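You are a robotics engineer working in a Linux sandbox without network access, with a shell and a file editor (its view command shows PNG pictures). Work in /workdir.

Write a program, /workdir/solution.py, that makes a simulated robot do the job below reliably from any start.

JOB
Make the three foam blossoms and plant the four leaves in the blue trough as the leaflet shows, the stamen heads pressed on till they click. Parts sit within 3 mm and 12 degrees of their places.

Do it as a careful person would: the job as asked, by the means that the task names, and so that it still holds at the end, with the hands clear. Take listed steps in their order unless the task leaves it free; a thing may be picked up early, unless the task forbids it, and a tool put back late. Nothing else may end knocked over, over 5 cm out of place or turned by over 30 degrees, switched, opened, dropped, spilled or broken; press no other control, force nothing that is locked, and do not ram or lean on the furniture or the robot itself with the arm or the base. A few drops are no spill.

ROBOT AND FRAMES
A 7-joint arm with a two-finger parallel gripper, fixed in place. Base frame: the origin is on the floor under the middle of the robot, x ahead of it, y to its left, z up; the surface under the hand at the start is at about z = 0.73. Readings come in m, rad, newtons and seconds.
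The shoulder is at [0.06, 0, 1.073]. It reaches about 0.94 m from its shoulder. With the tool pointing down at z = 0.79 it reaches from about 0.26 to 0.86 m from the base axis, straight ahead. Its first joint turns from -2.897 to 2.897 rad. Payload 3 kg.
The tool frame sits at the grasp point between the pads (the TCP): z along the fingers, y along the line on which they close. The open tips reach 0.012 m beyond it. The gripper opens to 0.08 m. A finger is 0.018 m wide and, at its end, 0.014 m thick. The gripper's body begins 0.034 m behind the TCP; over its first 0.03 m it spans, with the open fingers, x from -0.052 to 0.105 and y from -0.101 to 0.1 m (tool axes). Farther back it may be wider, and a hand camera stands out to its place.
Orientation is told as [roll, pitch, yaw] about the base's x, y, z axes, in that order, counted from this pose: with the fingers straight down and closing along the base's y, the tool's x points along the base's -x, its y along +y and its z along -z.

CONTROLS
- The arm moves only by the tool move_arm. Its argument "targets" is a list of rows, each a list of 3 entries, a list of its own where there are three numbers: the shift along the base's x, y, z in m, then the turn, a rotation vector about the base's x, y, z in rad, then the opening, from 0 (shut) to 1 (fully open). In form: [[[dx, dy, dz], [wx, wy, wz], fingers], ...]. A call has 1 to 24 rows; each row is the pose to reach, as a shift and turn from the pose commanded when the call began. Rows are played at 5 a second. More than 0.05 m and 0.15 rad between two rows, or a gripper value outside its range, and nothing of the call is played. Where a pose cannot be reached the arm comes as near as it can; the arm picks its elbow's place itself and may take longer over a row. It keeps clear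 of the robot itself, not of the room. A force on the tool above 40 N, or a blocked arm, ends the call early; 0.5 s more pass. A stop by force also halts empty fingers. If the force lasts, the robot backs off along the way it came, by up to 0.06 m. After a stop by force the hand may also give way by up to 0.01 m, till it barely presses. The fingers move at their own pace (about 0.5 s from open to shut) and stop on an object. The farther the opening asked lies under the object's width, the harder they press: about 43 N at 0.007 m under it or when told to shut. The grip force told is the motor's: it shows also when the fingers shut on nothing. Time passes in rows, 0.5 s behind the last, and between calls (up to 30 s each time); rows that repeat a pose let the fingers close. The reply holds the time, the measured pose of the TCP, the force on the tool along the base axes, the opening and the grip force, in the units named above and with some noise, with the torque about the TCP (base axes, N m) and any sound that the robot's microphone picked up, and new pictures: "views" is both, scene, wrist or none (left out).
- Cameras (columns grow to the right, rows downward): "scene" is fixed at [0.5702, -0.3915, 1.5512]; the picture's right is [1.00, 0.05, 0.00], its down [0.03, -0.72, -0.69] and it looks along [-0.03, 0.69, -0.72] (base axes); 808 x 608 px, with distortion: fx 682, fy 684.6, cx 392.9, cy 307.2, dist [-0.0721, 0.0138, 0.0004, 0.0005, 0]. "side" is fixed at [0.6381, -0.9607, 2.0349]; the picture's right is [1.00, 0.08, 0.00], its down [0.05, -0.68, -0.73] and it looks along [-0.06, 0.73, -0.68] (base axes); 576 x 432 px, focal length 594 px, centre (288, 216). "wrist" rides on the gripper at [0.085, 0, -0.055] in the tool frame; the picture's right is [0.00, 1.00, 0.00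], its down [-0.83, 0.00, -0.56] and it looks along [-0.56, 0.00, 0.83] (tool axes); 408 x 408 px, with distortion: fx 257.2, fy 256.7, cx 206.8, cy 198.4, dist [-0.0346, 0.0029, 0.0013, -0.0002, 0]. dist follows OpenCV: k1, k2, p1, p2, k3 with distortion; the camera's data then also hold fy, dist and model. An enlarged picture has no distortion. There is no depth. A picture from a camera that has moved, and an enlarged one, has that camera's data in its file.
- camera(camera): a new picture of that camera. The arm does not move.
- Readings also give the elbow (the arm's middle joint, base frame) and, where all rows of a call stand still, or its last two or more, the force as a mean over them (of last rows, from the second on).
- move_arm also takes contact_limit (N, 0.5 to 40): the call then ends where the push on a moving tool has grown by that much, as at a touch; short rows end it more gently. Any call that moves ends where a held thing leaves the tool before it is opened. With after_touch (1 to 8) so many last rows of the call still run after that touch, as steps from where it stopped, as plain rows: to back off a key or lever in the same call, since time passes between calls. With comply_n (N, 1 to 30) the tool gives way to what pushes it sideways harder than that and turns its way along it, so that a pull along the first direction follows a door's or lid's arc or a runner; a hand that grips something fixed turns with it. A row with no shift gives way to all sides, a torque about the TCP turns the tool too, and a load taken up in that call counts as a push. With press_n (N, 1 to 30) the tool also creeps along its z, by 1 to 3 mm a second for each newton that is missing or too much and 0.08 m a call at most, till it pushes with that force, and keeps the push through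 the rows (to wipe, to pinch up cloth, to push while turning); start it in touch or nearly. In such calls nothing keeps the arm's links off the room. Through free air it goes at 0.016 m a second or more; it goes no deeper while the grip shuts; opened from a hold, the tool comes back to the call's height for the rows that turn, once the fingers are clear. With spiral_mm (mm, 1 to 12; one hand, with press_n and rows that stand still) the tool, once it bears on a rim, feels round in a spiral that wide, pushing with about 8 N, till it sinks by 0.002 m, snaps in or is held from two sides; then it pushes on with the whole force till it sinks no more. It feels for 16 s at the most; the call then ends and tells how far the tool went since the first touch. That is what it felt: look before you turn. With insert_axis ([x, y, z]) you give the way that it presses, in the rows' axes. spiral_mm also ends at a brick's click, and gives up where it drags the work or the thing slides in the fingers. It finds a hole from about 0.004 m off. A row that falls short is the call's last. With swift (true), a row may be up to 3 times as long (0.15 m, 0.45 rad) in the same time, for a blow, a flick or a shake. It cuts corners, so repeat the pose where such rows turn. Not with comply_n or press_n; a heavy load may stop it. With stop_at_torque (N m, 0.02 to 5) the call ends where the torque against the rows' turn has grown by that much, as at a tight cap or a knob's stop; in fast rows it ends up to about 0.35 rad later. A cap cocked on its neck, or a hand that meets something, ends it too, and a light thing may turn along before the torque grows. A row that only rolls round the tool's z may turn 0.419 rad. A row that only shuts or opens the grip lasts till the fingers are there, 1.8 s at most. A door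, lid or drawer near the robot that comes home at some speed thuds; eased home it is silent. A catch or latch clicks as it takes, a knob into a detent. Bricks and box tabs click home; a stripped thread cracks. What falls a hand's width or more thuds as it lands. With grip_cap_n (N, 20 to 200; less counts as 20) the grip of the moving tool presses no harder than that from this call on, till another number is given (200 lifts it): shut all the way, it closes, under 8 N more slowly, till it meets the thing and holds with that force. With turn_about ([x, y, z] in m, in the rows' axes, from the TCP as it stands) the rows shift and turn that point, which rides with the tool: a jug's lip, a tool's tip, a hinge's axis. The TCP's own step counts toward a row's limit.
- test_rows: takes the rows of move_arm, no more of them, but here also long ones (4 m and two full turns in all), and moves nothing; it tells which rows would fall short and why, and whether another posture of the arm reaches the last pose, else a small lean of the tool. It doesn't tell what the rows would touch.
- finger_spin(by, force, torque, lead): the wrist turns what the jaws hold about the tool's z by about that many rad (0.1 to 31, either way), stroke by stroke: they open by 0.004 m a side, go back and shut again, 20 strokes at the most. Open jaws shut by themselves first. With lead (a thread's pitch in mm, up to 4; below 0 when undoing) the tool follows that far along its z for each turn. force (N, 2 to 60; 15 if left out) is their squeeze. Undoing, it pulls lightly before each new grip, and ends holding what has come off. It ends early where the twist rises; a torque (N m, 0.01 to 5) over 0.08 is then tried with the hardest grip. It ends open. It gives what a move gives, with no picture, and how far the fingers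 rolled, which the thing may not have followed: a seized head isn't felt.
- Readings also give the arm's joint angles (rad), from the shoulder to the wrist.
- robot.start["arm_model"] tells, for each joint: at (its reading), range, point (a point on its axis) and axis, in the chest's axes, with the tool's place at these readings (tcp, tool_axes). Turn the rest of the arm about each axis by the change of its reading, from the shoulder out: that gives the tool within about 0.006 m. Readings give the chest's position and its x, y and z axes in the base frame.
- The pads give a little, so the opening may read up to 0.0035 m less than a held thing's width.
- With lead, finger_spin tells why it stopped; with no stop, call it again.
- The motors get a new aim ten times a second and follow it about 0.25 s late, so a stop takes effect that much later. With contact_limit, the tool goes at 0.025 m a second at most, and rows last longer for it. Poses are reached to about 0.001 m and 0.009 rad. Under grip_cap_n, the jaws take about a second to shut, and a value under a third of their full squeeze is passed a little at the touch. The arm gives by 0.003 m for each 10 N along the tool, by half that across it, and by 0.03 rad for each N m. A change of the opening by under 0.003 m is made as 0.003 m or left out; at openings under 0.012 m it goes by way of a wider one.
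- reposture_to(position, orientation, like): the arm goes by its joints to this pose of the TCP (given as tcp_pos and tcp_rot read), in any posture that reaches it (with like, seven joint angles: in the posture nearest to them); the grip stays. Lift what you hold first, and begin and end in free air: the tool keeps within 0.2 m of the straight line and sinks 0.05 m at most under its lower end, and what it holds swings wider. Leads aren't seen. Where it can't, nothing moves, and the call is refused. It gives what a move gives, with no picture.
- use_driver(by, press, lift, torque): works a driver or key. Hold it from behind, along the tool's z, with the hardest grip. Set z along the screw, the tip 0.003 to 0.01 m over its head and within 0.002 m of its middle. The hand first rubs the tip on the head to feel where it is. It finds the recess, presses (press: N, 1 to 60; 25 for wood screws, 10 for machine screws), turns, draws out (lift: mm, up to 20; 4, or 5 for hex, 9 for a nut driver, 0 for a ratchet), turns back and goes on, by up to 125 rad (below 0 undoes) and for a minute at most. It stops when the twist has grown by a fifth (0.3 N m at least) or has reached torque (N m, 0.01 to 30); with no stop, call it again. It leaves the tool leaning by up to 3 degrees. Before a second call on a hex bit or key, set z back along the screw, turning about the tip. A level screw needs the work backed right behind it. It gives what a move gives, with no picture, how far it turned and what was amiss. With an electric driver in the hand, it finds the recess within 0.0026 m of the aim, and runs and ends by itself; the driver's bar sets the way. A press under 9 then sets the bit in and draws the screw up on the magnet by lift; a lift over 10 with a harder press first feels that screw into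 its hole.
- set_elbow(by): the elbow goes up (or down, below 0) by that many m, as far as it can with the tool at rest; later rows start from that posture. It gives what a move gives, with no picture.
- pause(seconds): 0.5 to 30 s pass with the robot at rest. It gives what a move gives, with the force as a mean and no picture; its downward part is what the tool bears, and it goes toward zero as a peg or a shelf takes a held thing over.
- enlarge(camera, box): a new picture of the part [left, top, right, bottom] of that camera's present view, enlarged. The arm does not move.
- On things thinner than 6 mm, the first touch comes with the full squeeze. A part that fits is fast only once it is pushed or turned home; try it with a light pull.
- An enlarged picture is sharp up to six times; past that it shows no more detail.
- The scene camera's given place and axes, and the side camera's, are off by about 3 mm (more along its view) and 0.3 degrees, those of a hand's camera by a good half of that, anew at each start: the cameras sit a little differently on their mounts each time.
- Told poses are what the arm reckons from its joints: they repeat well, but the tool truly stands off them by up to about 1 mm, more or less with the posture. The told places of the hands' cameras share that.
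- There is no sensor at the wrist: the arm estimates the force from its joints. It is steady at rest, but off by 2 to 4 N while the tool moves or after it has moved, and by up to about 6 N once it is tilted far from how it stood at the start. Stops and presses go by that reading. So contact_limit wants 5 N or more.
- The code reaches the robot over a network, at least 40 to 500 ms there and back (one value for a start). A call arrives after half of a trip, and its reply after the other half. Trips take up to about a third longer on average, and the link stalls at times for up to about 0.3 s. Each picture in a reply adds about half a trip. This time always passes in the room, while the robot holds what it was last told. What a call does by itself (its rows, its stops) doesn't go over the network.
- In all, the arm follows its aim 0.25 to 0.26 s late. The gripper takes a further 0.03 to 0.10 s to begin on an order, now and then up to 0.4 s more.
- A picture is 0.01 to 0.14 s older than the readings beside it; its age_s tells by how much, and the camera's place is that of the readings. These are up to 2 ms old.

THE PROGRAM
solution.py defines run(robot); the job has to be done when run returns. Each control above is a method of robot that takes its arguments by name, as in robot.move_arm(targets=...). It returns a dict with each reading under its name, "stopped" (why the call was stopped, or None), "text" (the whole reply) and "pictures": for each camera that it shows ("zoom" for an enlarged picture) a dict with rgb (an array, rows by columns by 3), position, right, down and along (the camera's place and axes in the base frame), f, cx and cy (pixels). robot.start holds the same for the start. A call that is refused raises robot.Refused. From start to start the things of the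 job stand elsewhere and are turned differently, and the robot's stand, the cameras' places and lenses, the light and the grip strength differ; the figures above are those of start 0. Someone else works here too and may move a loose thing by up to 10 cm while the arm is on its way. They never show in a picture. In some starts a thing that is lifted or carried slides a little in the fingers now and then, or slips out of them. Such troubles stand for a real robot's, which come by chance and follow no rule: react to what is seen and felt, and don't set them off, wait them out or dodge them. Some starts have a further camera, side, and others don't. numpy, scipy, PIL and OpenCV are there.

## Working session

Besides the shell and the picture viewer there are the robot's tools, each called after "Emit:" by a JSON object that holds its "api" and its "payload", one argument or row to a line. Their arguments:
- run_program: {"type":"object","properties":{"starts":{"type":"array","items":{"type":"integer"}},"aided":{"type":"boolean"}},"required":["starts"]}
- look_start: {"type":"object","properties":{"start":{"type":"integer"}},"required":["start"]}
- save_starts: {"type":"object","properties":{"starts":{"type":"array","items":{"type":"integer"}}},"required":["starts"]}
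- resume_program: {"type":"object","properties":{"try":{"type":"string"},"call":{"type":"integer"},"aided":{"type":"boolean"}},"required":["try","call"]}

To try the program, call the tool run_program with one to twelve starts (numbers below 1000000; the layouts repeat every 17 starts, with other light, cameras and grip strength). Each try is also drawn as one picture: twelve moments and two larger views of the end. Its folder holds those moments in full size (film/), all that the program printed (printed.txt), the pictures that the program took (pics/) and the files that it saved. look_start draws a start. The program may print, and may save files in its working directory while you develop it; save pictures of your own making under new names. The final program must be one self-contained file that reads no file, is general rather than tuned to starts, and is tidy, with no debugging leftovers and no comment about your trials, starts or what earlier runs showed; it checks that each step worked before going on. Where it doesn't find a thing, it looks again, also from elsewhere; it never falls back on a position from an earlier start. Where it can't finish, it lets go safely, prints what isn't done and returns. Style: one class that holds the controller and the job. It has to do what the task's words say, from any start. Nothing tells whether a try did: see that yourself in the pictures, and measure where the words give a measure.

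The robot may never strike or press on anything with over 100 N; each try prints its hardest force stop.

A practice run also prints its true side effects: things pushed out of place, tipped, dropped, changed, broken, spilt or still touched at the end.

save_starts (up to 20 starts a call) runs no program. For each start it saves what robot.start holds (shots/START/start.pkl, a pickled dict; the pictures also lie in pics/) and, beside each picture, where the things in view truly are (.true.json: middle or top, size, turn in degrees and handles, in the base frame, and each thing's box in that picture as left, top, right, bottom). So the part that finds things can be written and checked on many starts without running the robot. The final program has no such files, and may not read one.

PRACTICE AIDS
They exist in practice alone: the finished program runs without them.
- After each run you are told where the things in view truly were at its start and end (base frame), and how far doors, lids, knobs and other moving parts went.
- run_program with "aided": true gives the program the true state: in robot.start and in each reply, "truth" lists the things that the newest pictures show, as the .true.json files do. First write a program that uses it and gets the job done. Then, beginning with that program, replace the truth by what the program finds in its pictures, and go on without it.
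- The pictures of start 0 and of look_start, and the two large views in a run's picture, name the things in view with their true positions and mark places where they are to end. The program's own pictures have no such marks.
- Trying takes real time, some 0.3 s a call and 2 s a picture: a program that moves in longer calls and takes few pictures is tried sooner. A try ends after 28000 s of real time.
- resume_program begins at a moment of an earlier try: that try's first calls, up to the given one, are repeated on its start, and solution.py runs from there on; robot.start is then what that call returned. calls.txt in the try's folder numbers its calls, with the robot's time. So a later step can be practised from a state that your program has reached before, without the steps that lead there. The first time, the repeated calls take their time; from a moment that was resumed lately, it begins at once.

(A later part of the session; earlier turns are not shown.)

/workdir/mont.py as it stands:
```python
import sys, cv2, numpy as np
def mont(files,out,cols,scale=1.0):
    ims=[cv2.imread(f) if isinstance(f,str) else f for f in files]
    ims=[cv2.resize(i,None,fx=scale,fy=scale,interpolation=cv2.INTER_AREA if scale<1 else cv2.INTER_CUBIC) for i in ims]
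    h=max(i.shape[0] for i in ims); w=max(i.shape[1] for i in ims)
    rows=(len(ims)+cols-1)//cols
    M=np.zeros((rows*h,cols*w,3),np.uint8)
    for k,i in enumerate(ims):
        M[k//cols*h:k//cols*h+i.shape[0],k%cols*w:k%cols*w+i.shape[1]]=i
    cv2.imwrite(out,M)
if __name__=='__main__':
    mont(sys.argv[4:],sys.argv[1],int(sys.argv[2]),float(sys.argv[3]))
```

Emit:
{"api": "run_program", "payload": {
  "starts": [144,153,154,155,156,157,158,159,160,161,162,163]
}}

```text
start 144: the program ran to its end; ended at 2459 s after 1697 calls; force stops 0; side effects: none; picture: runs/068_start144/film.png
truly, at the start (base frame, m): calyx middle [0.413, 0.521, 0.742], turned -43.0 degrees; large petal layer middle [0.139, 0.629, 0.736], turned 160.0 degrees; medium petal layer middle [0.227, 0.391, 0.738], turned 37.0 degrees; small petal layer middle [0.338, 0.378, 0.744], turned -28.0 degrees; calyx middle [0.372, 0.477, 0.742], turned -160.0 degrees; large petal layer middle [0.213, 0.571, 0.742], turned 77.0 degrees; medium petal layer middle [0.321, 0.549, 0.743], turned -11.0 degrees; small petal layer middle [0.437, 0.323, 0.744], turned 0.0 degrees; calyx middle [0.479, 0.579, 0.742], turned -9.0 degrees; large petal layer middle [0.311, 0.741, 0.741], turned -27.0 degrees; medium petal layer middle [0.388, 0.616, 0.743], turned 14.0 degrees; small petal layer middle [0.51, 0.225, 0.744], turned 151.0 degrees; leaf pick middle [0.764, -0.045, 0.745], turned 20.0 degrees; leaf pick middle [0.796, 0.264, 0.735], turned -118.0 degrees; leaf pick middle [0.647, 0.036, 0.751], turned -31.0 degrees; leaf pick middle [0.851, 0.195, 0.751], turned 15.0 degrees
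truly, at the end (base frame, m): calyx middle [0.49, 0.452, 0.812], turned -44.0 degrees; large petal layer middle [0.622, 0.32, 0.824], turned 100.0 degrees; medium petal layer middle [0.624, 0.32, 0.832], turned -9.0 degrees; small petal layer middle [0.623, 0.318, 0.84], turned -44.0 degrees; calyx middle [0.554, 0.387, 0.83], turned 171.0 degrees; large petal layer middle [0.489, 0.454, 0.824], turned 27.0 degrees; medium petal layer middle [0.557, 0.387, 0.85], turned -8.0 degrees; small petal layer middle [0.489, 0.454, 0.84], turned 24.0 degrees; calyx middle [0.622, 0.318, 0.812], turned -115.0 degrees; large petal layer middle [0.556, 0.385, 0.842], turned -116.0 degrees; medium petal layer middle [0.49, 0.453, 0.832], turned -7.0 degrees; small petal layer middle [0.555, 0.386, 0.858], turned 172.0 degrees; leaf pick middle [0.405, 0.441, 0.779], turned 173.0 degrees; leaf pick middle [0.612, 0.236, 0.779], turned -80.0 degrees; leaf pick middle [0.538, 0.296, 0.779], turned -120.0 degrees; leaf pick middle [0.465, 0.368, 0.779], turned -150.0 degrees
All parts are in place.

start 153: the program ran to its end; ended at 2083 s after 1458 calls; force stops 0; side effects: none; picture: runs/068_start153/film.png
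truly, at the start (base frame, m): calyx middle [0.358, 0.471, 0.742], turned -120.0 degrees; large petal layer middle [0.419, 0.75, 0.742], turned -120.0 degrees; medium petal layer middle [0.287, 0.539, 0.743], turned 120.0 degrees; small petal layer middle [0.478, 0.445, 0.744], turned -141.0 degrees; calyx middle [0.43, 0.472, 0.742], turned 124.0 degrees; large petal layer middle [0.295, 0.694, 0.742], turned 26.0 degrees; medium petal layer middle [0.392, 0.619, 0.743], turned -11.0 degrees; small petal layer middle [0.52, 0.397, 0.744], turned 140.0 degrees; calyx middle [0.583, 0.597, 0.742], turned 15.0 degrees; large petal layer middle [0.332, 0.806, 0.736], turned -136.0 degrees; medium petal layer middle [0.459, 0.667, 0.743], turned -138.0 degrees; small petal layer middle [0.585, 0.33, 0.744], turned 55.0 degrees; leaf pick middle [0.596, 0.127, 0.744], turned -65.0 degrees; leaf pick middle [0.783, 0.033, 0.745], turned 45.0 degrees; leaf pick middle [0.636, 0.105, 0.749], turned -119.0 degrees; leaf pick middle [0.838, 0.341, 0.751], turned 64.0 degrees
truly, at the end (base frame, m): calyx middle [0.693, 0.39, 0.812], turned 173.0 degrees; large petal layer middle [0.559, 0.523, 0.824], turned -115.0 degrees; medium petal layer middle [0.695, 0.391, 0.832], turned 63.0 degrees; small petal layer middle [0.56, 0.523, 0.84], turned -117.0 degrees; calyx middle [0.627, 0.458, 0.83], turned 98.0 degrees; large petal layer middle [0.628, 0.456, 0.842], turned -44.0 degrees; medium petal layer middle [0.628, 0.457, 0.85], turned -9.0 degrees; small petal layer middle [0.626, 0.457, 0.858], turned 172.0 degrees; calyx middle [0.561, 0.524, 0.812], turned -44.0 degrees; large petal layer middle [0.693, 0.39, 0.824], turned 171.0 degrees; medium petal layer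 middle [0.559, 0.523, 0.832], turned -151.0 degrees; small petal layer middle [0.694, 0.391, 0.84], turned 98.0 degrees; leaf pick middle [0.477, 0.513, 0.779], turned 172.0 degrees; leaf pick middle [0.609, 0.366, 0.779], turned -120.0 degrees; leaf pick middle [0.684, 0.307, 0.779], turned -78.0 degrees; leaf pick middle [0.536, 0.439, 0.779], turned -150.0 degrees
All parts are in place.

start 154: the program ran to its end; ended at 1465 s after 1133 calls; force stops 0; side effects: none; picture: runs/068_start154/film.png
truly, at the start (base frame, m): calyx middle [0.326, 0.41, 0.742], turned 12.0 degrees; large petal layer middle [0.19, 0.544, 0.742], turned -45.0 degrees; medium petal layer middle [0.24, 0.477, 0.743], turned -63.0 degrees; small petal layer middle [0.367, 0.335, 0.744], turned 9.0 degrees; calyx middle [0.424, 0.537, 0.742], turned -71.0 degrees; large petal layer middle [0.174, 0.669, 0.736], turned 41.0 degrees; medium petal layer middle [0.321, 0.549, 0.743], turned -11.0 degrees; small petal layer middle [0.432, 0.289, 0.744], turned -2.0 degrees; calyx middle [0.649, 0.378, 0.742], turned -117.0 degrees; large petal layer middle [0.263, 0.754, 0.736], turned 100.0 degrees; medium petal layer middle [0.418, 0.654, 0.743], turned -35.0 degrees; small petal layer middle [0.512, 0.24, 0.744], turned -44.0 degrees; leaf pick middle [0.697, 0.246, 0.744], turned -74.0 degrees; leaf pick middle [0.741, -0.04, 0.745], turned 78.0 degrees; leaf pick middle [0.614, 0.02, 0.748], turned 43.0 degrees; leaf pick middle [0.861, 0.256, 0.751], turned 141.0 degrees
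truly, at the end (base frame, m): calyx middle [0.624, 0.318, 0.812], turned -43.0 degrees; large petal layer middle [0.488, 0.453, 0.824], turned -118.0 degrees; medium petal layer middle [0.624, 0.318, 0.832], turned -81.0 degrees; small petal layer middle [0.49, 0.454, 0.84], turned 30.0 degrees; calyx middle [0.555, 0.384, 0.83], turned -119.0 degrees; large petal layer middle [0.624, 0.318, 0.824], turned -45.0 degrees; medium petal layer middle [0.49, 0.453, 0.832], turned -8.0 degrees; small petal layer middle [0.624, 0.319, 0.84], turned -44.0 degrees; calyx middle [0.49, 0.452, 0.812], turned -45.0 degrees; large petal layer middle [0.557, 0.387, 0.842], turned 24.0 degrees; medium petal layer middle [0.556, 0.386, 0.85], turned -82.0 degrees; small petal layer middle [0.557, 0.386, 0.858], turned -45.0 degrees; leaf pick middle [0.612, 0.236, 0.779], turned -80.0 degrees; leaf pick middle [0.406, 0.443, 0.779], turned 168.0 degrees; leaf pick middle [0.539, 0.295, 0.779], turned -119.0 degrees; leaf pick middle [0.465, 0.368, 0.779], turned -150.0 degrees
All parts are in place.

start 155: the program ran to its end; ended at 1729 s after 1351 calls; force stops 0; side effects: none; picture: runs/068_start155/film.png
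truly, at the start (base frame, m): calyx middle [0.141, 0.491, 0.742], turned -98.0 degrees; large petal layer middle [-0.016, 0.648, 0.742], turned -25.0 degrees; medium petal layer middle [0.02, 0.553, 0.743], turned 109.0 degrees; small petal layer middle [0.191, 0.459, 0.744], turned -27.0 degrees; calyx middle [0.425, 0.583, 0.742], turned 131.0 degrees; large petal layer middle [0.039, 0.77, 0.738], turned -48.0 degrees; medium petal layer middle [0.222, 0.721, 0.743], turned 74.0 degrees; small petal layer middle [0.255, 0.395, 0.744], turned -2.0 degrees; calyx middle [0.361, 0.595, 0.742], turned 29.0 degrees; large petal layer middle [0.102, 0.836, 0.737], turned -132.0 degrees; medium petal layer middle [0.249, 0.803, 0.737], turned 50.0 degrees; small petal layer middle [0.317, 0.36, 0.744], turned 47.0 degrees; leaf pick middle [0.514, 0.292, 0.751], turned 64.0 degrees; leaf pick middle [0.712, 0.247, 0.746], turned -9.0 degrees; leaf pick middle [0.654, 0.338, 0.751], turned 5.0 degrees; leaf pick middle [0.622, 0.41, 0.749], turned -132.0 degrees
truly, at the end (base frame, m): calyx middle [0.445, 0.425, 0.812], turned 173.0 degrees; large petal layer middle [0.313, 0.559, 0.824], turned -44.0 degrees; medium petal layer middle [0.446, 0.427, 0.832], turned 65.0 degrees; small petal layer middle [0.312, 0.559, 0.84], turned -39.0 degrees; calyx middle [0.378, 0.494, 0.83], turned 99.0 degrees; large petal layer middle [0.379, 0.492, 0.842], turned -115.0 degrees; medium petal layer middle [0.312, 0.56, 0.832], turned 57.0 degrees; small petal layer middle [0.447, 0.424, 0.84], turned -44.0 degrees; calyx middle [0.313, 0.56, 0.812], turned 28.0 degrees; large petal layer middle [0.446, 0.424, 0.824], turned -117.0 degrees; medium petal layer middle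 [0.38, 0.492, 0.85], turned -10.0 degrees; small petal layer middle [0.38, 0.493, 0.858], turned 29.0 degrees; leaf pick middle [0.228, 0.547, 0.779], turned 173.0 degrees; leaf pick middle [0.288, 0.474, 0.779], turned -150.0 degrees; leaf pick middle [0.435, 0.342, 0.779], turned -80.0 degrees; leaf pick middle [0.361, 0.402, 0.779], turned -119.0 degrees
All parts are in place.

start 156: the program ran to its end; ended at 2123 s after 1628 calls; force stops 0; side effects: none; picture: runs/068_start156/film.png
truly, at the start (base frame, m): calyx middle [0.325, 0.45, 0.742], turned -123.0 degrees; large petal layer middle [0.148, 0.638, 0.736], turned 51.0 degrees; medium petal layer middle [0.228, 0.445, 0.743], turned -137.0 degrees; small petal layer middle [0.515, 0.521, 0.744], turned -144.0 degrees; calyx middle [0.442, 0.553, 0.742], turned 165.0 degrees; large petal layer middle [0.257, 0.612, 0.742], turned -20.0 degrees; medium petal layer middle [0.346, 0.547, 0.743], turned 48.0 degrees; small petal layer middle [0.46, 0.267, 0.744], turned -177.0 degrees; calyx middle [0.311, 0.388, 0.742], turned -47.0 degrees; large petal layer middle [0.235, 0.718, 0.736], turned 91.0 degrees; medium petal layer middle [0.408, 0.677, 0.743], turned 14.0 degrees; small petal layer middle [0.524, 0.237, 0.744], turned 131.0 degrees; leaf pick middle [0.621, 0.006, 0.735], turned 168.0 degrees; leaf pick middle [0.836, 0.295, 0.745], turned 157.0 degrees; leaf pick middle [0.686, 0.232, 0.743], turned 163.0 degrees; leaf pick middle [0.752, 0.265, 0.758], turned -45.0 degrees
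truly, at the end (base frame, m): calyx middle [0.551, 0.382, 0.83], turned 170.0 degrees; large petal layer middle [0.553, 0.383, 0.842], turned 23.0 degrees; medium petal layer middle [0.551, 0.381, 0.85], turned -157.0 degrees; small petal layer middle [0.551, 0.382, 0.858], turned 170.0 degrees; calyx middle [0.486, 0.451, 0.812], turned 170.0 degrees; large petal layer middle [0.617, 0.311, 0.824], turned -47.0 degrees; medium petal layer middle [0.488, 0.453, 0.832], turned 61.0 degrees; small petal layer middle [0.486, 0.451, 0.84], turned 171.0 degrees; calyx middle [0.616, 0.31, 0.812], turned -118.0 degrees; large petal layer middle [0.489, 0.453, 0.824], turned 26.0 degrees; medium petal layer middle [0.618, 0.312, 0.832], turned -10.0 degrees; small petal layer middle [0.616, 0.313, 0.84], turned 98.0 degrees; leaf pick middle [0.404, 0.445, 0.779], turned 165.0 degrees; leaf pick middle [0.461, 0.368, 0.779], turned -152.0 degrees; leaf pick middle [0.603, 0.229, 0.779], turned -81.0 degrees; leaf pick middle [0.531, 0.292, 0.779], turned -122.0 degrees
All parts are in place.

start 157: the program ran to its end; ended at 2035 s after 1529 calls; force stops 0; side effects: none; picture: runs/068_start157/film.png
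truly, at the start (base frame, m): calyx middle [0.536, 0.509, 0.742], turned -86.0 degrees; large petal layer middle [0.223, 0.542, 0.742], turned 21.0 degrees; medium petal layer middle [0.247, 0.382, 0.739], turned 69.0 degrees; small petal layer middle [0.482, 0.55, 0.744], turned 62.0 degrees; calyx middle [0.433, 0.489, 0.742], turned 127.0 degrees; large petal layer middle [0.282, 0.602, 0.742], turned -53.0 degrees; medium petal layer middle [0.303, 0.457, 0.743], turned 166.0 degrees; small petal layer middle [0.52, 0.262, 0.744], turned 134.0 degrees; calyx middle [0.575, 0.467, 0.742], turned -169.0 degrees; large petal layer middle [0.374, 0.658, 0.742], turned -86.0 degrees; medium petal layer middle [0.368, 0.526, 0.743], turned 53.0 degrees; small petal layer middle [0.554, 0.19, 0.744], turned -159.0 degrees; leaf pick middle [0.614, 0.013, 0.752], turned -34.0 degrees; leaf pick middle [0.649, -0.035, 0.744], turned -138.0 degrees; leaf pick middle [0.832, 0.145, 0.751], turned -25.0 degrees; leaf pick middle [0.848, 0.261, 0.745], turned -49.0 degrees
truly, at the end (base frame, m): calyx middle [0.525, 0.417, 0.812], turned -45.0 degrees; large petal layer middle [0.659, 0.283, 0.824], turned -46.0 degrees; medium petal layer middle [0.66, 0.283, 0.832], turned -9.0 degrees; small petal layer middle [0.525, 0.419, 0.84], turned 25.0 degrees; large petal layer middle [0.524, 0.417, 0.824], turned -115.0 degrees; medium petal layer middle [0.59, 0.352, 0.85], turned 135.0 degrees; small petal layer middle [0.591, 0.351, 0.858], turned 171.0 degrees; calyx middle [0.658, 0.282, 0.812], turned -117.0 degrees; large petal layer middle [0.591, 0.35, 0.842], turned -116.0 degrees; medium petal layer middle [0.525, 0.419, 0.832], turned 62.0 degrees; small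 petal layer middle [0.658, 0.283, 0.84], turned -117.0 degrees; leaf pick middle [0.501, 0.333, 0.779], turned -149.0 degrees; leaf pick middle [0.441, 0.408, 0.779], turned 168.0 degrees; leaf pick middle [0.647, 0.201, 0.779], turned -81.0 degrees; leaf pick middle [0.573, 0.261, 0.779], turned -122.0 degrees; stamen head middle [0.524, 0.418, 0.852], turned 42.0 degrees
All parts are in place.

start 158: the program ran to its end; ended at 1821 s after 1361 calls; force stops 0; side effects: none; picture: runs/068_start158/film.png
truly, at the start (base frame, m): calyx middle [0.203, 0.447, 0.742], turned 129.0 degrees; large petal layer middle [0.029, 0.647, 0.736], turned -130.0 degrees; medium petal layer middle [0.163, 0.511, 0.743], turned 158.0 degrees; small petal layer middle [0.536, 0.457, 0.744], turned -2.0 degrees; calyx middle [0.26, 0.424, 0.742], turned -160.0 degrees; large petal layer middle [0.217, 0.754, 0.742], turned -59.0 degrees; medium petal layer middle [0.215, 0.584, 0.743], turned -11.0 degrees; small petal layer middle [0.309, 0.356, 0.744], turned 113.0 degrees; calyx middle [0.275, 0.526, 0.742], turned -23.0 degrees; large petal layer middle [0.081, 0.717, 0.736], turned 119.0 degrees; medium petal layer middle [0.282, 0.652, 0.743], turned 14.0 degrees; small petal layer middle [0.386, 0.278, 0.744], turned -30.0 degrees; leaf pick middle [0.579, 0.006, 0.733], turned -118.0 degrees; leaf pick middle [0.531, 0.043, 0.754], turned -17.0 degrees; leaf pick middle [0.771, 0.253, 0.751], turned 19.0 degrees; leaf pick middle [0.76, 0.149, 0.745], turned 179.0 degrees
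truly, at the end (base frame, m): calyx middle [0.518, 0.355, 0.812], turned 25.0 degrees; large petal layer middle [0.516, 0.354, 0.824], turned 173.0 degrees; medium petal layer middle [0.516, 0.355, 0.832], turned 134.0 degrees; small petal layer middle [0.45, 0.421, 0.858], turned -45.0 degrees; calyx middle [0.448, 0.422, 0.83], turned 171.0 degrees; large petal layer middle [0.384, 0.488, 0.824], turned -44.0 degrees; medium petal layer middle [0.451, 0.42, 0.85], turned -80.0 degrees; small petal layer middle [0.382, 0.49, 0.84], turned 98.0 degrees; calyx middle [0.384, 0.488, 0.812], turned -45.0 degrees; large petal layer middle [0.449, 0.423, 0.842], turned 101.0 degrees; medium petal layer middle [0.384, 0.489, 0.832], turned -9.0 degrees; small petal layer middle [0.518, 0.353, 0.84], turned -44.0 degrees; leaf pick middle [0.359, 0.404, 0.779], turned -150.0 degrees; leaf pick middle [0.507, 0.271, 0.779], turned -78.0 degrees; leaf pick middle [0.432, 0.331, 0.779], turned -120.0 degrees; leaf pick middle [0.299, 0.476, 0.779], turned 174.0 degrees
All parts are in place.

start 159: the program ran to its end; ended at 2269 s after 1359 calls; force stops 0; side effects: none; picture: runs/068_start159/film.png
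truly, at the start (base frame, m): calyx middle [0.692, 0.428, 0.742], turned 99.0 degrees; large petal layer middle [0.261, 0.544, 0.742], turned -45.0 degrees; medium petal layer middle [0.404, 0.484, 0.743], turned -136.0 degrees; small petal layer middle [0.446, 0.408, 0.744], turned 121.0 degrees; calyx middle [0.48, 0.506, 0.742], turned 112.0 degrees; large petal layer middle [0.295, 0.621, 0.742], turned 20.0 degrees; medium petal layer middle [0.211, 0.474, 0.737], turned -130.0 degrees; small petal layer middle [0.522, 0.29, 0.744], turned 87.0 degrees; calyx middle [0.559, 0.54, 0.742], turned -118.0 degrees; large petal layer middle [0.408, 0.695, 0.742], turned -162.0 degrees; medium petal layer middle [0.435, 0.575, 0.743], turned 63.0 degrees; small petal layer middle [0.566, 0.226, 0.744], turned 23.0 degrees; leaf pick middle [0.603, 0.134, 0.751], turned -152.0 degrees; leaf pick middle [0.735, -0.037, 0.745], turned 16.0 degrees; leaf pick middle [0.83, 0.29, 0.751], turned -128.0 degrees; leaf pick middle [0.879, 0.276, 0.746], turned -105.0 degrees
truly, at the end (base frame, m): calyx middle [0.558, 0.454, 0.812], turned 170.0 degrees; large petal layer middle [0.627, 0.385, 0.842], turned -111.0 degrees; medium petal layer middle [0.559, 0.453, 0.832], turned -153.0 degrees; small petal layer middle [0.559, 0.454, 0.84], turned 92.0 degrees; calyx middle [0.694, 0.32, 0.812], turned 99.0 degrees; large petal layer middle [0.695, 0.318, 0.824], turned -45.0 degrees; medium petal layer middle [0.693, 0.32, 0.832], turned 137.0 degrees; small petal layer middle [0.626, 0.388, 0.858], turned 100.0 degrees; calyx middle [0.626, 0.385, 0.83], turned -113.0 degrees; large petal layer middle [0.558, 0.454, 0.824], turned 171.0 degrees; medium petal layer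 middle [0.627, 0.387, 0.85], turned 63.0 degrees; small petal layer middle [0.695, 0.319, 0.84], turned 27.0 degrees; leaf pick middle [0.608, 0.296, 0.779], turned -121.0 degrees; leaf pick middle [0.476, 0.443, 0.779], turned 169.0 degrees; leaf pick middle [0.536, 0.368, 0.779], turned -150.0 degrees; leaf pick middle [0.682, 0.236, 0.779], turned -81.0 degrees
All parts are in place.

start 160: the program ran to its end; ended at 1870 s after 1358 calls; force stops 0; side effects: none; picture: runs/068_start160/film.png
truly, at the start (base frame, m): calyx middle [0.366, 0.493, 0.742], turned -31.0 degrees; large petal layer middle [0.211, 0.775, 0.736], turned -78.0 degrees; medium petal layer middle [0.334, 0.385, 0.743], turned -9.0 degrees; small petal layer middle [0.586, 0.535, 0.744], turned -71.0 degrees; calyx middle [0.395, 0.599, 0.742], turned 114.0 degrees; large petal layer middle [0.198, 0.646, 0.742], turned -61.0 degrees; medium petal layer middle [0.25, 0.436, 0.737], turned 61.0 degrees; small petal layer middle [0.432, 0.36, 0.744], turned -2.0 degrees; calyx middle [0.456, 0.653, 0.742], turned -154.0 degrees; large petal layer middle [0.293, 0.623, 0.742], turned -61.0 degrees; medium petal layer middle [0.388, 0.687, 0.743], turned 14.0 degrees; small petal layer middle [0.495, 0.297, 0.744], turned 23.0 degrees; leaf pick middle [0.529, 0.128, 0.724], turned -101.0 degrees; leaf pick middle [0.621, 0.279, 0.748], turned -106.0 degrees; leaf pick middle [0.828, 0.29, 0.751], turned 83.0 degrees; leaf pick middle [0.775, 0.354, 0.739], turned -25.0 degrees
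truly, at the end (base frame, m): calyx middle [0.558, 0.455, 0.83], turned -47.0 degrees; large petal layer middle [0.623, 0.389, 0.824], turned -117.0 degrees; medium petal layer middle [0.557, 0.457, 0.85], turned -7.0 degrees; small petal layer middle [0.623, 0.389, 0.84], turned -117.0 degrees; calyx middle [0.491, 0.525, 0.812], turned 26.0 degrees; large petal layer middle [0.555, 0.456, 0.842], turned -116.0 degrees; medium petal layer middle [0.624, 0.39, 0.832], turned -9.0 degrees; small petal layer middle [0.489, 0.525, 0.84], turned 28.0 degrees; calyx middle [0.621, 0.39, 0.812], turned 171.0 degrees; large petal layer middle [0.488, 0.523, 0.824], turned -118.0 degrees; medium petal layer middle [0.49, 0.524, 0.832], turned -8.0 degrees; small petal layer middle [0.557, 0.457, 0.858], turned 28.0 degrees; leaf pick middle [0.465, 0.439, 0.779], turned -150.0 degrees; leaf pick middle [0.613, 0.307, 0.779], turned -79.0 degrees; leaf pick middle [0.406, 0.513, 0.779], turned 170.0 degrees; leaf pick middle [0.538, 0.366, 0.779], turned -120.0 degrees
All parts are in place.

start 161: the program ran to its end; ended at 1904 s after 1361 calls; force stops 0; side effects: none; picture: runs/068_start161/film.png
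truly, at the start (base frame, m): calyx middle [0.413, 0.521, 0.742], turned -43.0 degrees; large petal layer middle [0.139, 0.629, 0.736], turned 160.0 degrees; medium petal layer middle [0.227, 0.391, 0.738], turned 37.0 degrees; small petal layer middle [0.338, 0.378, 0.744], turned -28.0 degrees; calyx middle [0.372, 0.477, 0.742], turned -160.0 degrees; large petal layer middle [0.213, 0.571, 0.742], turned 77.0 degrees; medium petal layer middle [0.321, 0.549, 0.743], turned -11.0 degrees; small petal layer middle [0.437, 0.323, 0.744], turned 0.0 degrees; calyx middle [0.479, 0.579, 0.742], turned -9.0 degrees; large petal layer middle [0.311, 0.741, 0.741], turned -27.0 degrees; medium petal layer middle [0.388, 0.616, 0.743], turned 14.0 degrees; small petal layer middle [0.51, 0.225, 0.744], turned 151.0 degrees; leaf pick middle [0.764, -0.045, 0.745], turned 20.0 degrees; leaf pick middle [0.796, 0.264, 0.735], turned -118.0 degrees; leaf pick middle [0.647, 0.036, 0.751], turned -31.0 degrees; leaf pick middle [0.851, 0.195, 0.751], turned 15.0 degrees
truly, at the end (base frame, m): calyx middle [0.49, 0.453, 0.812], turned -45.0 degrees; large petal layer middle [0.622, 0.321, 0.824], turned 98.0 degrees; medium petal layer middle [0.624, 0.319, 0.832], turned -10.0 degrees; small petal layer middle [0.49, 0.452, 0.84], turned -46.0 degrees; calyx middle [0.554, 0.387, 0.83], turned 170.0 degrees; large petal layer middle [0.49, 0.455, 0.824], turned 29.0 degrees; medium petal layer middle [0.557, 0.385, 0.85], turned -78.0 degrees; small petal layer middle [0.624, 0.318, 0.84], turned -48.0 degrees; calyx middle [0.624, 0.32, 0.812], turned 26.0 degrees; large petal layer middle [0.557, 0.386, 0.842], turned -43.0 degrees; medium petal layer middle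 [0.49, 0.454, 0.832], turned -8.0 degrees; small petal layer middle [0.555, 0.386, 0.858], turned 173.0 degrees; leaf pick middle [0.406, 0.441, 0.779], turned 172.0 degrees; leaf pick middle [0.538, 0.295, 0.779], turned -120.0 degrees; leaf pick middle [0.612, 0.236, 0.779], turned -79.0 degrees; leaf pick middle [0.465, 0.369, 0.779], turned -150.0 degrees
All parts are in place.

start 162: the program ran to its end; ended at 2131 s after 1489 calls; force stops 0; side effects: none; picture: runs/068_start162/film.png
truly, at the start (base frame, m): calyx middle [0.383, 0.616, 0.742], turned 65.0 degrees; large petal layer middle [0.084, 0.58, 0.742], turned -45.0 degrees; medium petal layer middle [0.075, 0.475, 0.738], turned 39.0 degrees; small petal layer middle [0.41, 0.553, 0.744], turned 64.0 degrees; calyx middle [0.233, 0.429, 0.742], turned -154.0 degrees; large petal layer middle [0.018, 0.653, 0.736], turned 73.0 degrees; medium petal layer middle [0.215, 0.584, 0.743], turned -11.0 degrees; small petal layer middle [0.335, 0.355, 0.744], turned 41.0 degrees; calyx middle [0.534, 0.466, 0.742], turned -69.0 degrees; large petal layer middle [0.199, 0.754, 0.742], turned -62.0 degrees; medium petal layer middle [0.333, 0.7, 0.741], turned -118.0 degrees; small petal layer middle [0.389, 0.261, 0.744], turned 23.0 degrees; leaf pick middle [0.438, 0.15, 0.751], turned 179.0 degrees; leaf pick middle [0.696, 0.261, 0.751], turned -117.0 degrees; leaf pick middle [0.787, 0.197, 0.749], turned 40.0 degrees; leaf pick middle [0.7, 0.318, 0.746], turned -93.0 degrees
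truly, at the end (base frame, m): calyx middle [0.451, 0.422, 0.83], turned 25.0 degrees; large petal layer middle [0.382, 0.488, 0.824], turned -116.0 degrees; medium petal layer middle [0.519, 0.355, 0.832], turned -8.0 degrees; small petal layer middle [0.383, 0.49, 0.84], turned 26.0 degrees; calyx middle [0.515, 0.355, 0.812], turned 171.0 degrees; large petal layer middle [0.518, 0.356, 0.824], turned 27.0 degrees; medium petal layer middle [0.384, 0.489, 0.832], turned -9.0 degrees; small petal layer middle [0.451, 0.423, 0.858], turned 27.0 degrees; calyx middle [0.384, 0.488, 0.812], turned -43.0 degrees; large petal layer middle [0.45, 0.421, 0.842], turned -116.0 degrees; medium petal layer middle [0.449, 0.421, 0.85], turned -151.0 degrees; small petal layer middle [0.518, 0.355, 0.84], turned 27.0 degrees; leaf pick middle [0.506, 0.271, 0.779], turned -80.0 degrees; leaf pick middle [0.359, 0.404, 0.779], turned -150.0 degrees; leaf pick middle [0.299, 0.477, 0.779], turned 172.0 degrees; leaf pick middle [0.432, 0.331, 0.779], turned -120.0 degrees
All parts are in place.

start 163: the program ran to its end; ended at 2481 s after 1607 calls; force stops 0; side effects: none; picture: runs/068_start163/film.png
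truly, at the start (base frame, m): calyx middle [0.398, 0.467, 0.742], turned 60.0 degrees; large petal layer middle [0.239, 0.639, 0.742], turned 174.0 degrees; medium petal layer middle [0.332, 0.505, 0.743], turned -60.0 degrees; small petal layer middle [0.439, 0.423, 0.744], turned -27.0 degrees; calyx middle [0.58, 0.6, 0.742], turned -135.0 degrees; large petal layer middle [0.281, 0.723, 0.738], turned -147.0 degrees; medium petal layer middle [0.392, 0.619, 0.743], turned -11.0 degrees; small petal layer middle [0.512, 0.394, 0.744], turned 69.0 degrees; calyx middle [0.489, 0.614, 0.742], turned -116.0 degrees; large petal layer middle [0.325, 0.803, 0.736], turned 113.0 degrees; medium petal layer middle [0.459, 0.687, 0.743], turned 14.0 degrees; small petal layer middle [0.577, 0.349, 0.744], turned -8.0 degrees; leaf pick middle [0.635, 0.174, 0.736], turned -166.0 degrees; leaf pick middle [0.735, 0.014, 0.745], turned -55.0 degrees; leaf pick middle [0.836, 0.347, 0.751], turned -131.0 degrees; leaf pick middle [0.857, 0.309, 0.751], turned -133.0 degrees
truly, at the end (base frame, m): calyx middle [0.696, 0.39, 0.812], turned 29.0 degrees; large petal layer middle [0.56, 0.525, 0.824], turned 172.0 degrees; medium petal layer middle [0.695, 0.389, 0.832], turned -81.0 degrees; small petal layer middle [0.695, 0.389, 0.84], turned -45.0 degrees; calyx middle [0.56, 0.525, 0.812], turned 172.0 degrees; large petal layer middle [0.627, 0.458, 0.842], turned 171.0 degrees; medium petal layer middle [0.629, 0.458, 0.85], turned -9.0 degrees; small petal layer middle [0.561, 0.527, 0.84], turned 96.0 degrees; calyx middle [0.628, 0.456, 0.83], turned -117.0 degrees; large petal layer middle [0.694, 0.391, 0.824], turned 99.0 degrees; medium petal layer middle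 [0.563, 0.525, 0.832], turned -10.0 degrees; small petal layer middle [0.629, 0.457, 0.858], turned -46.0 degrees; leaf pick middle [0.682, 0.307, 0.779], turned -83.0 degrees; leaf pick middle [0.478, 0.514, 0.779], turned 171.0 degrees; leaf pick middle [0.537, 0.441, 0.779], turned -151.0 degrees; leaf pick middle [0.61, 0.367, 0.779], turned -120.0 degrees
All parts are in place.
```

```bash
cd /workdir; cmp solution.py runs/068_start163/solution.py && echo same; cat runs/068_*/printed.txt | sort | uniq -c; export OMP_NUM_THREADS=1; python3 - <<'E'
import glob,cv2,os,numpy as np
from mont import mont
ims=[]
for r in sorted(glob.glob('runs/068_*')):
    im=cv2.imread(sorted(glob.glob(r+'/film/*.png'))[-1]); hsv=cv2.cvtColor(im,cv2.COLOR_BGR2HSV)
    m=((hsv[...,0]>20)&(hsv[...,0]<33)&(hsv[...,1]>130)&(hsv[...,2]>90)); y,x=np.median(np.argwhere(m),0).astype(int) if m.any() else (200,300)
    c=cv2.getRectSubPix(im,(130,110),(float(x),float(y))); c=cv2.resize(c,None,fx=3.2,fy=3.2,interpolation=cv2.INTER_CUBIC); cv2.putText(c,r[-3:],(4,22),0,.8,(255,255,255),2); ims.append(c)
mont(ims,'/tmp/m.png',4)
F=sorted(glob.glob('runs/068_start144/pics/*.png'),key=lambda f:int(os.path.basename(f).split('_')[0]))
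F=[f for f in F if 930<=int(os.path.basename(f).split('_')[0])][:30]; ims=[]
for f in F:
    im=cv2.resize(cv2.imread(f),(150,150),interpolation=cv2.INTER_AREA); cv2.putText(im,os.path.basename(f).split('_')[0],(2,14),0,.5,(255,255,255),2); ims.append(im)
mont(ims,'/tmp/n.png',10)
E
```

```text
same
     12 All parts are in place.
```

View /tmp/m.png

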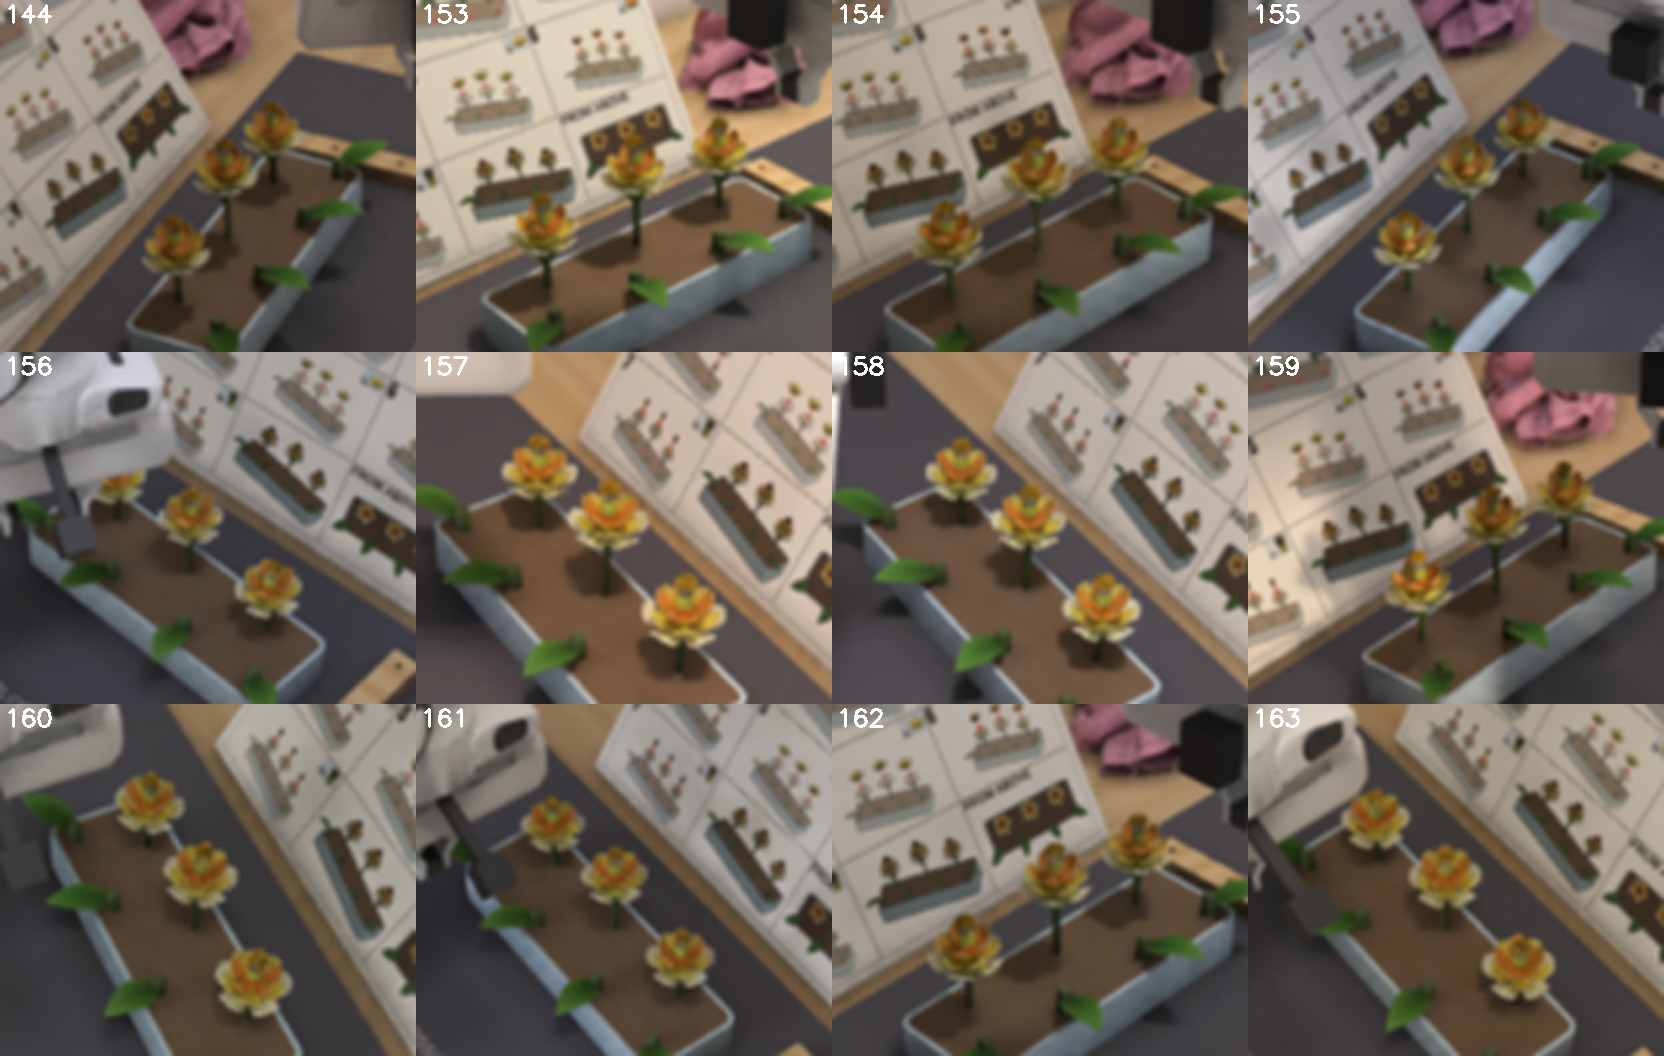

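View /tmp/n.png

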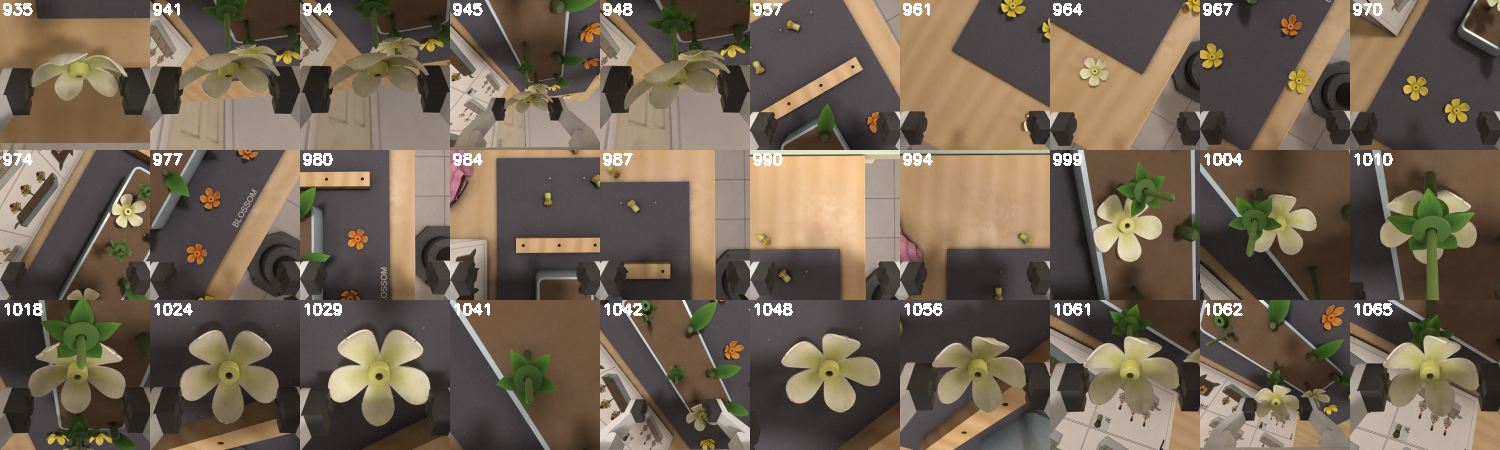

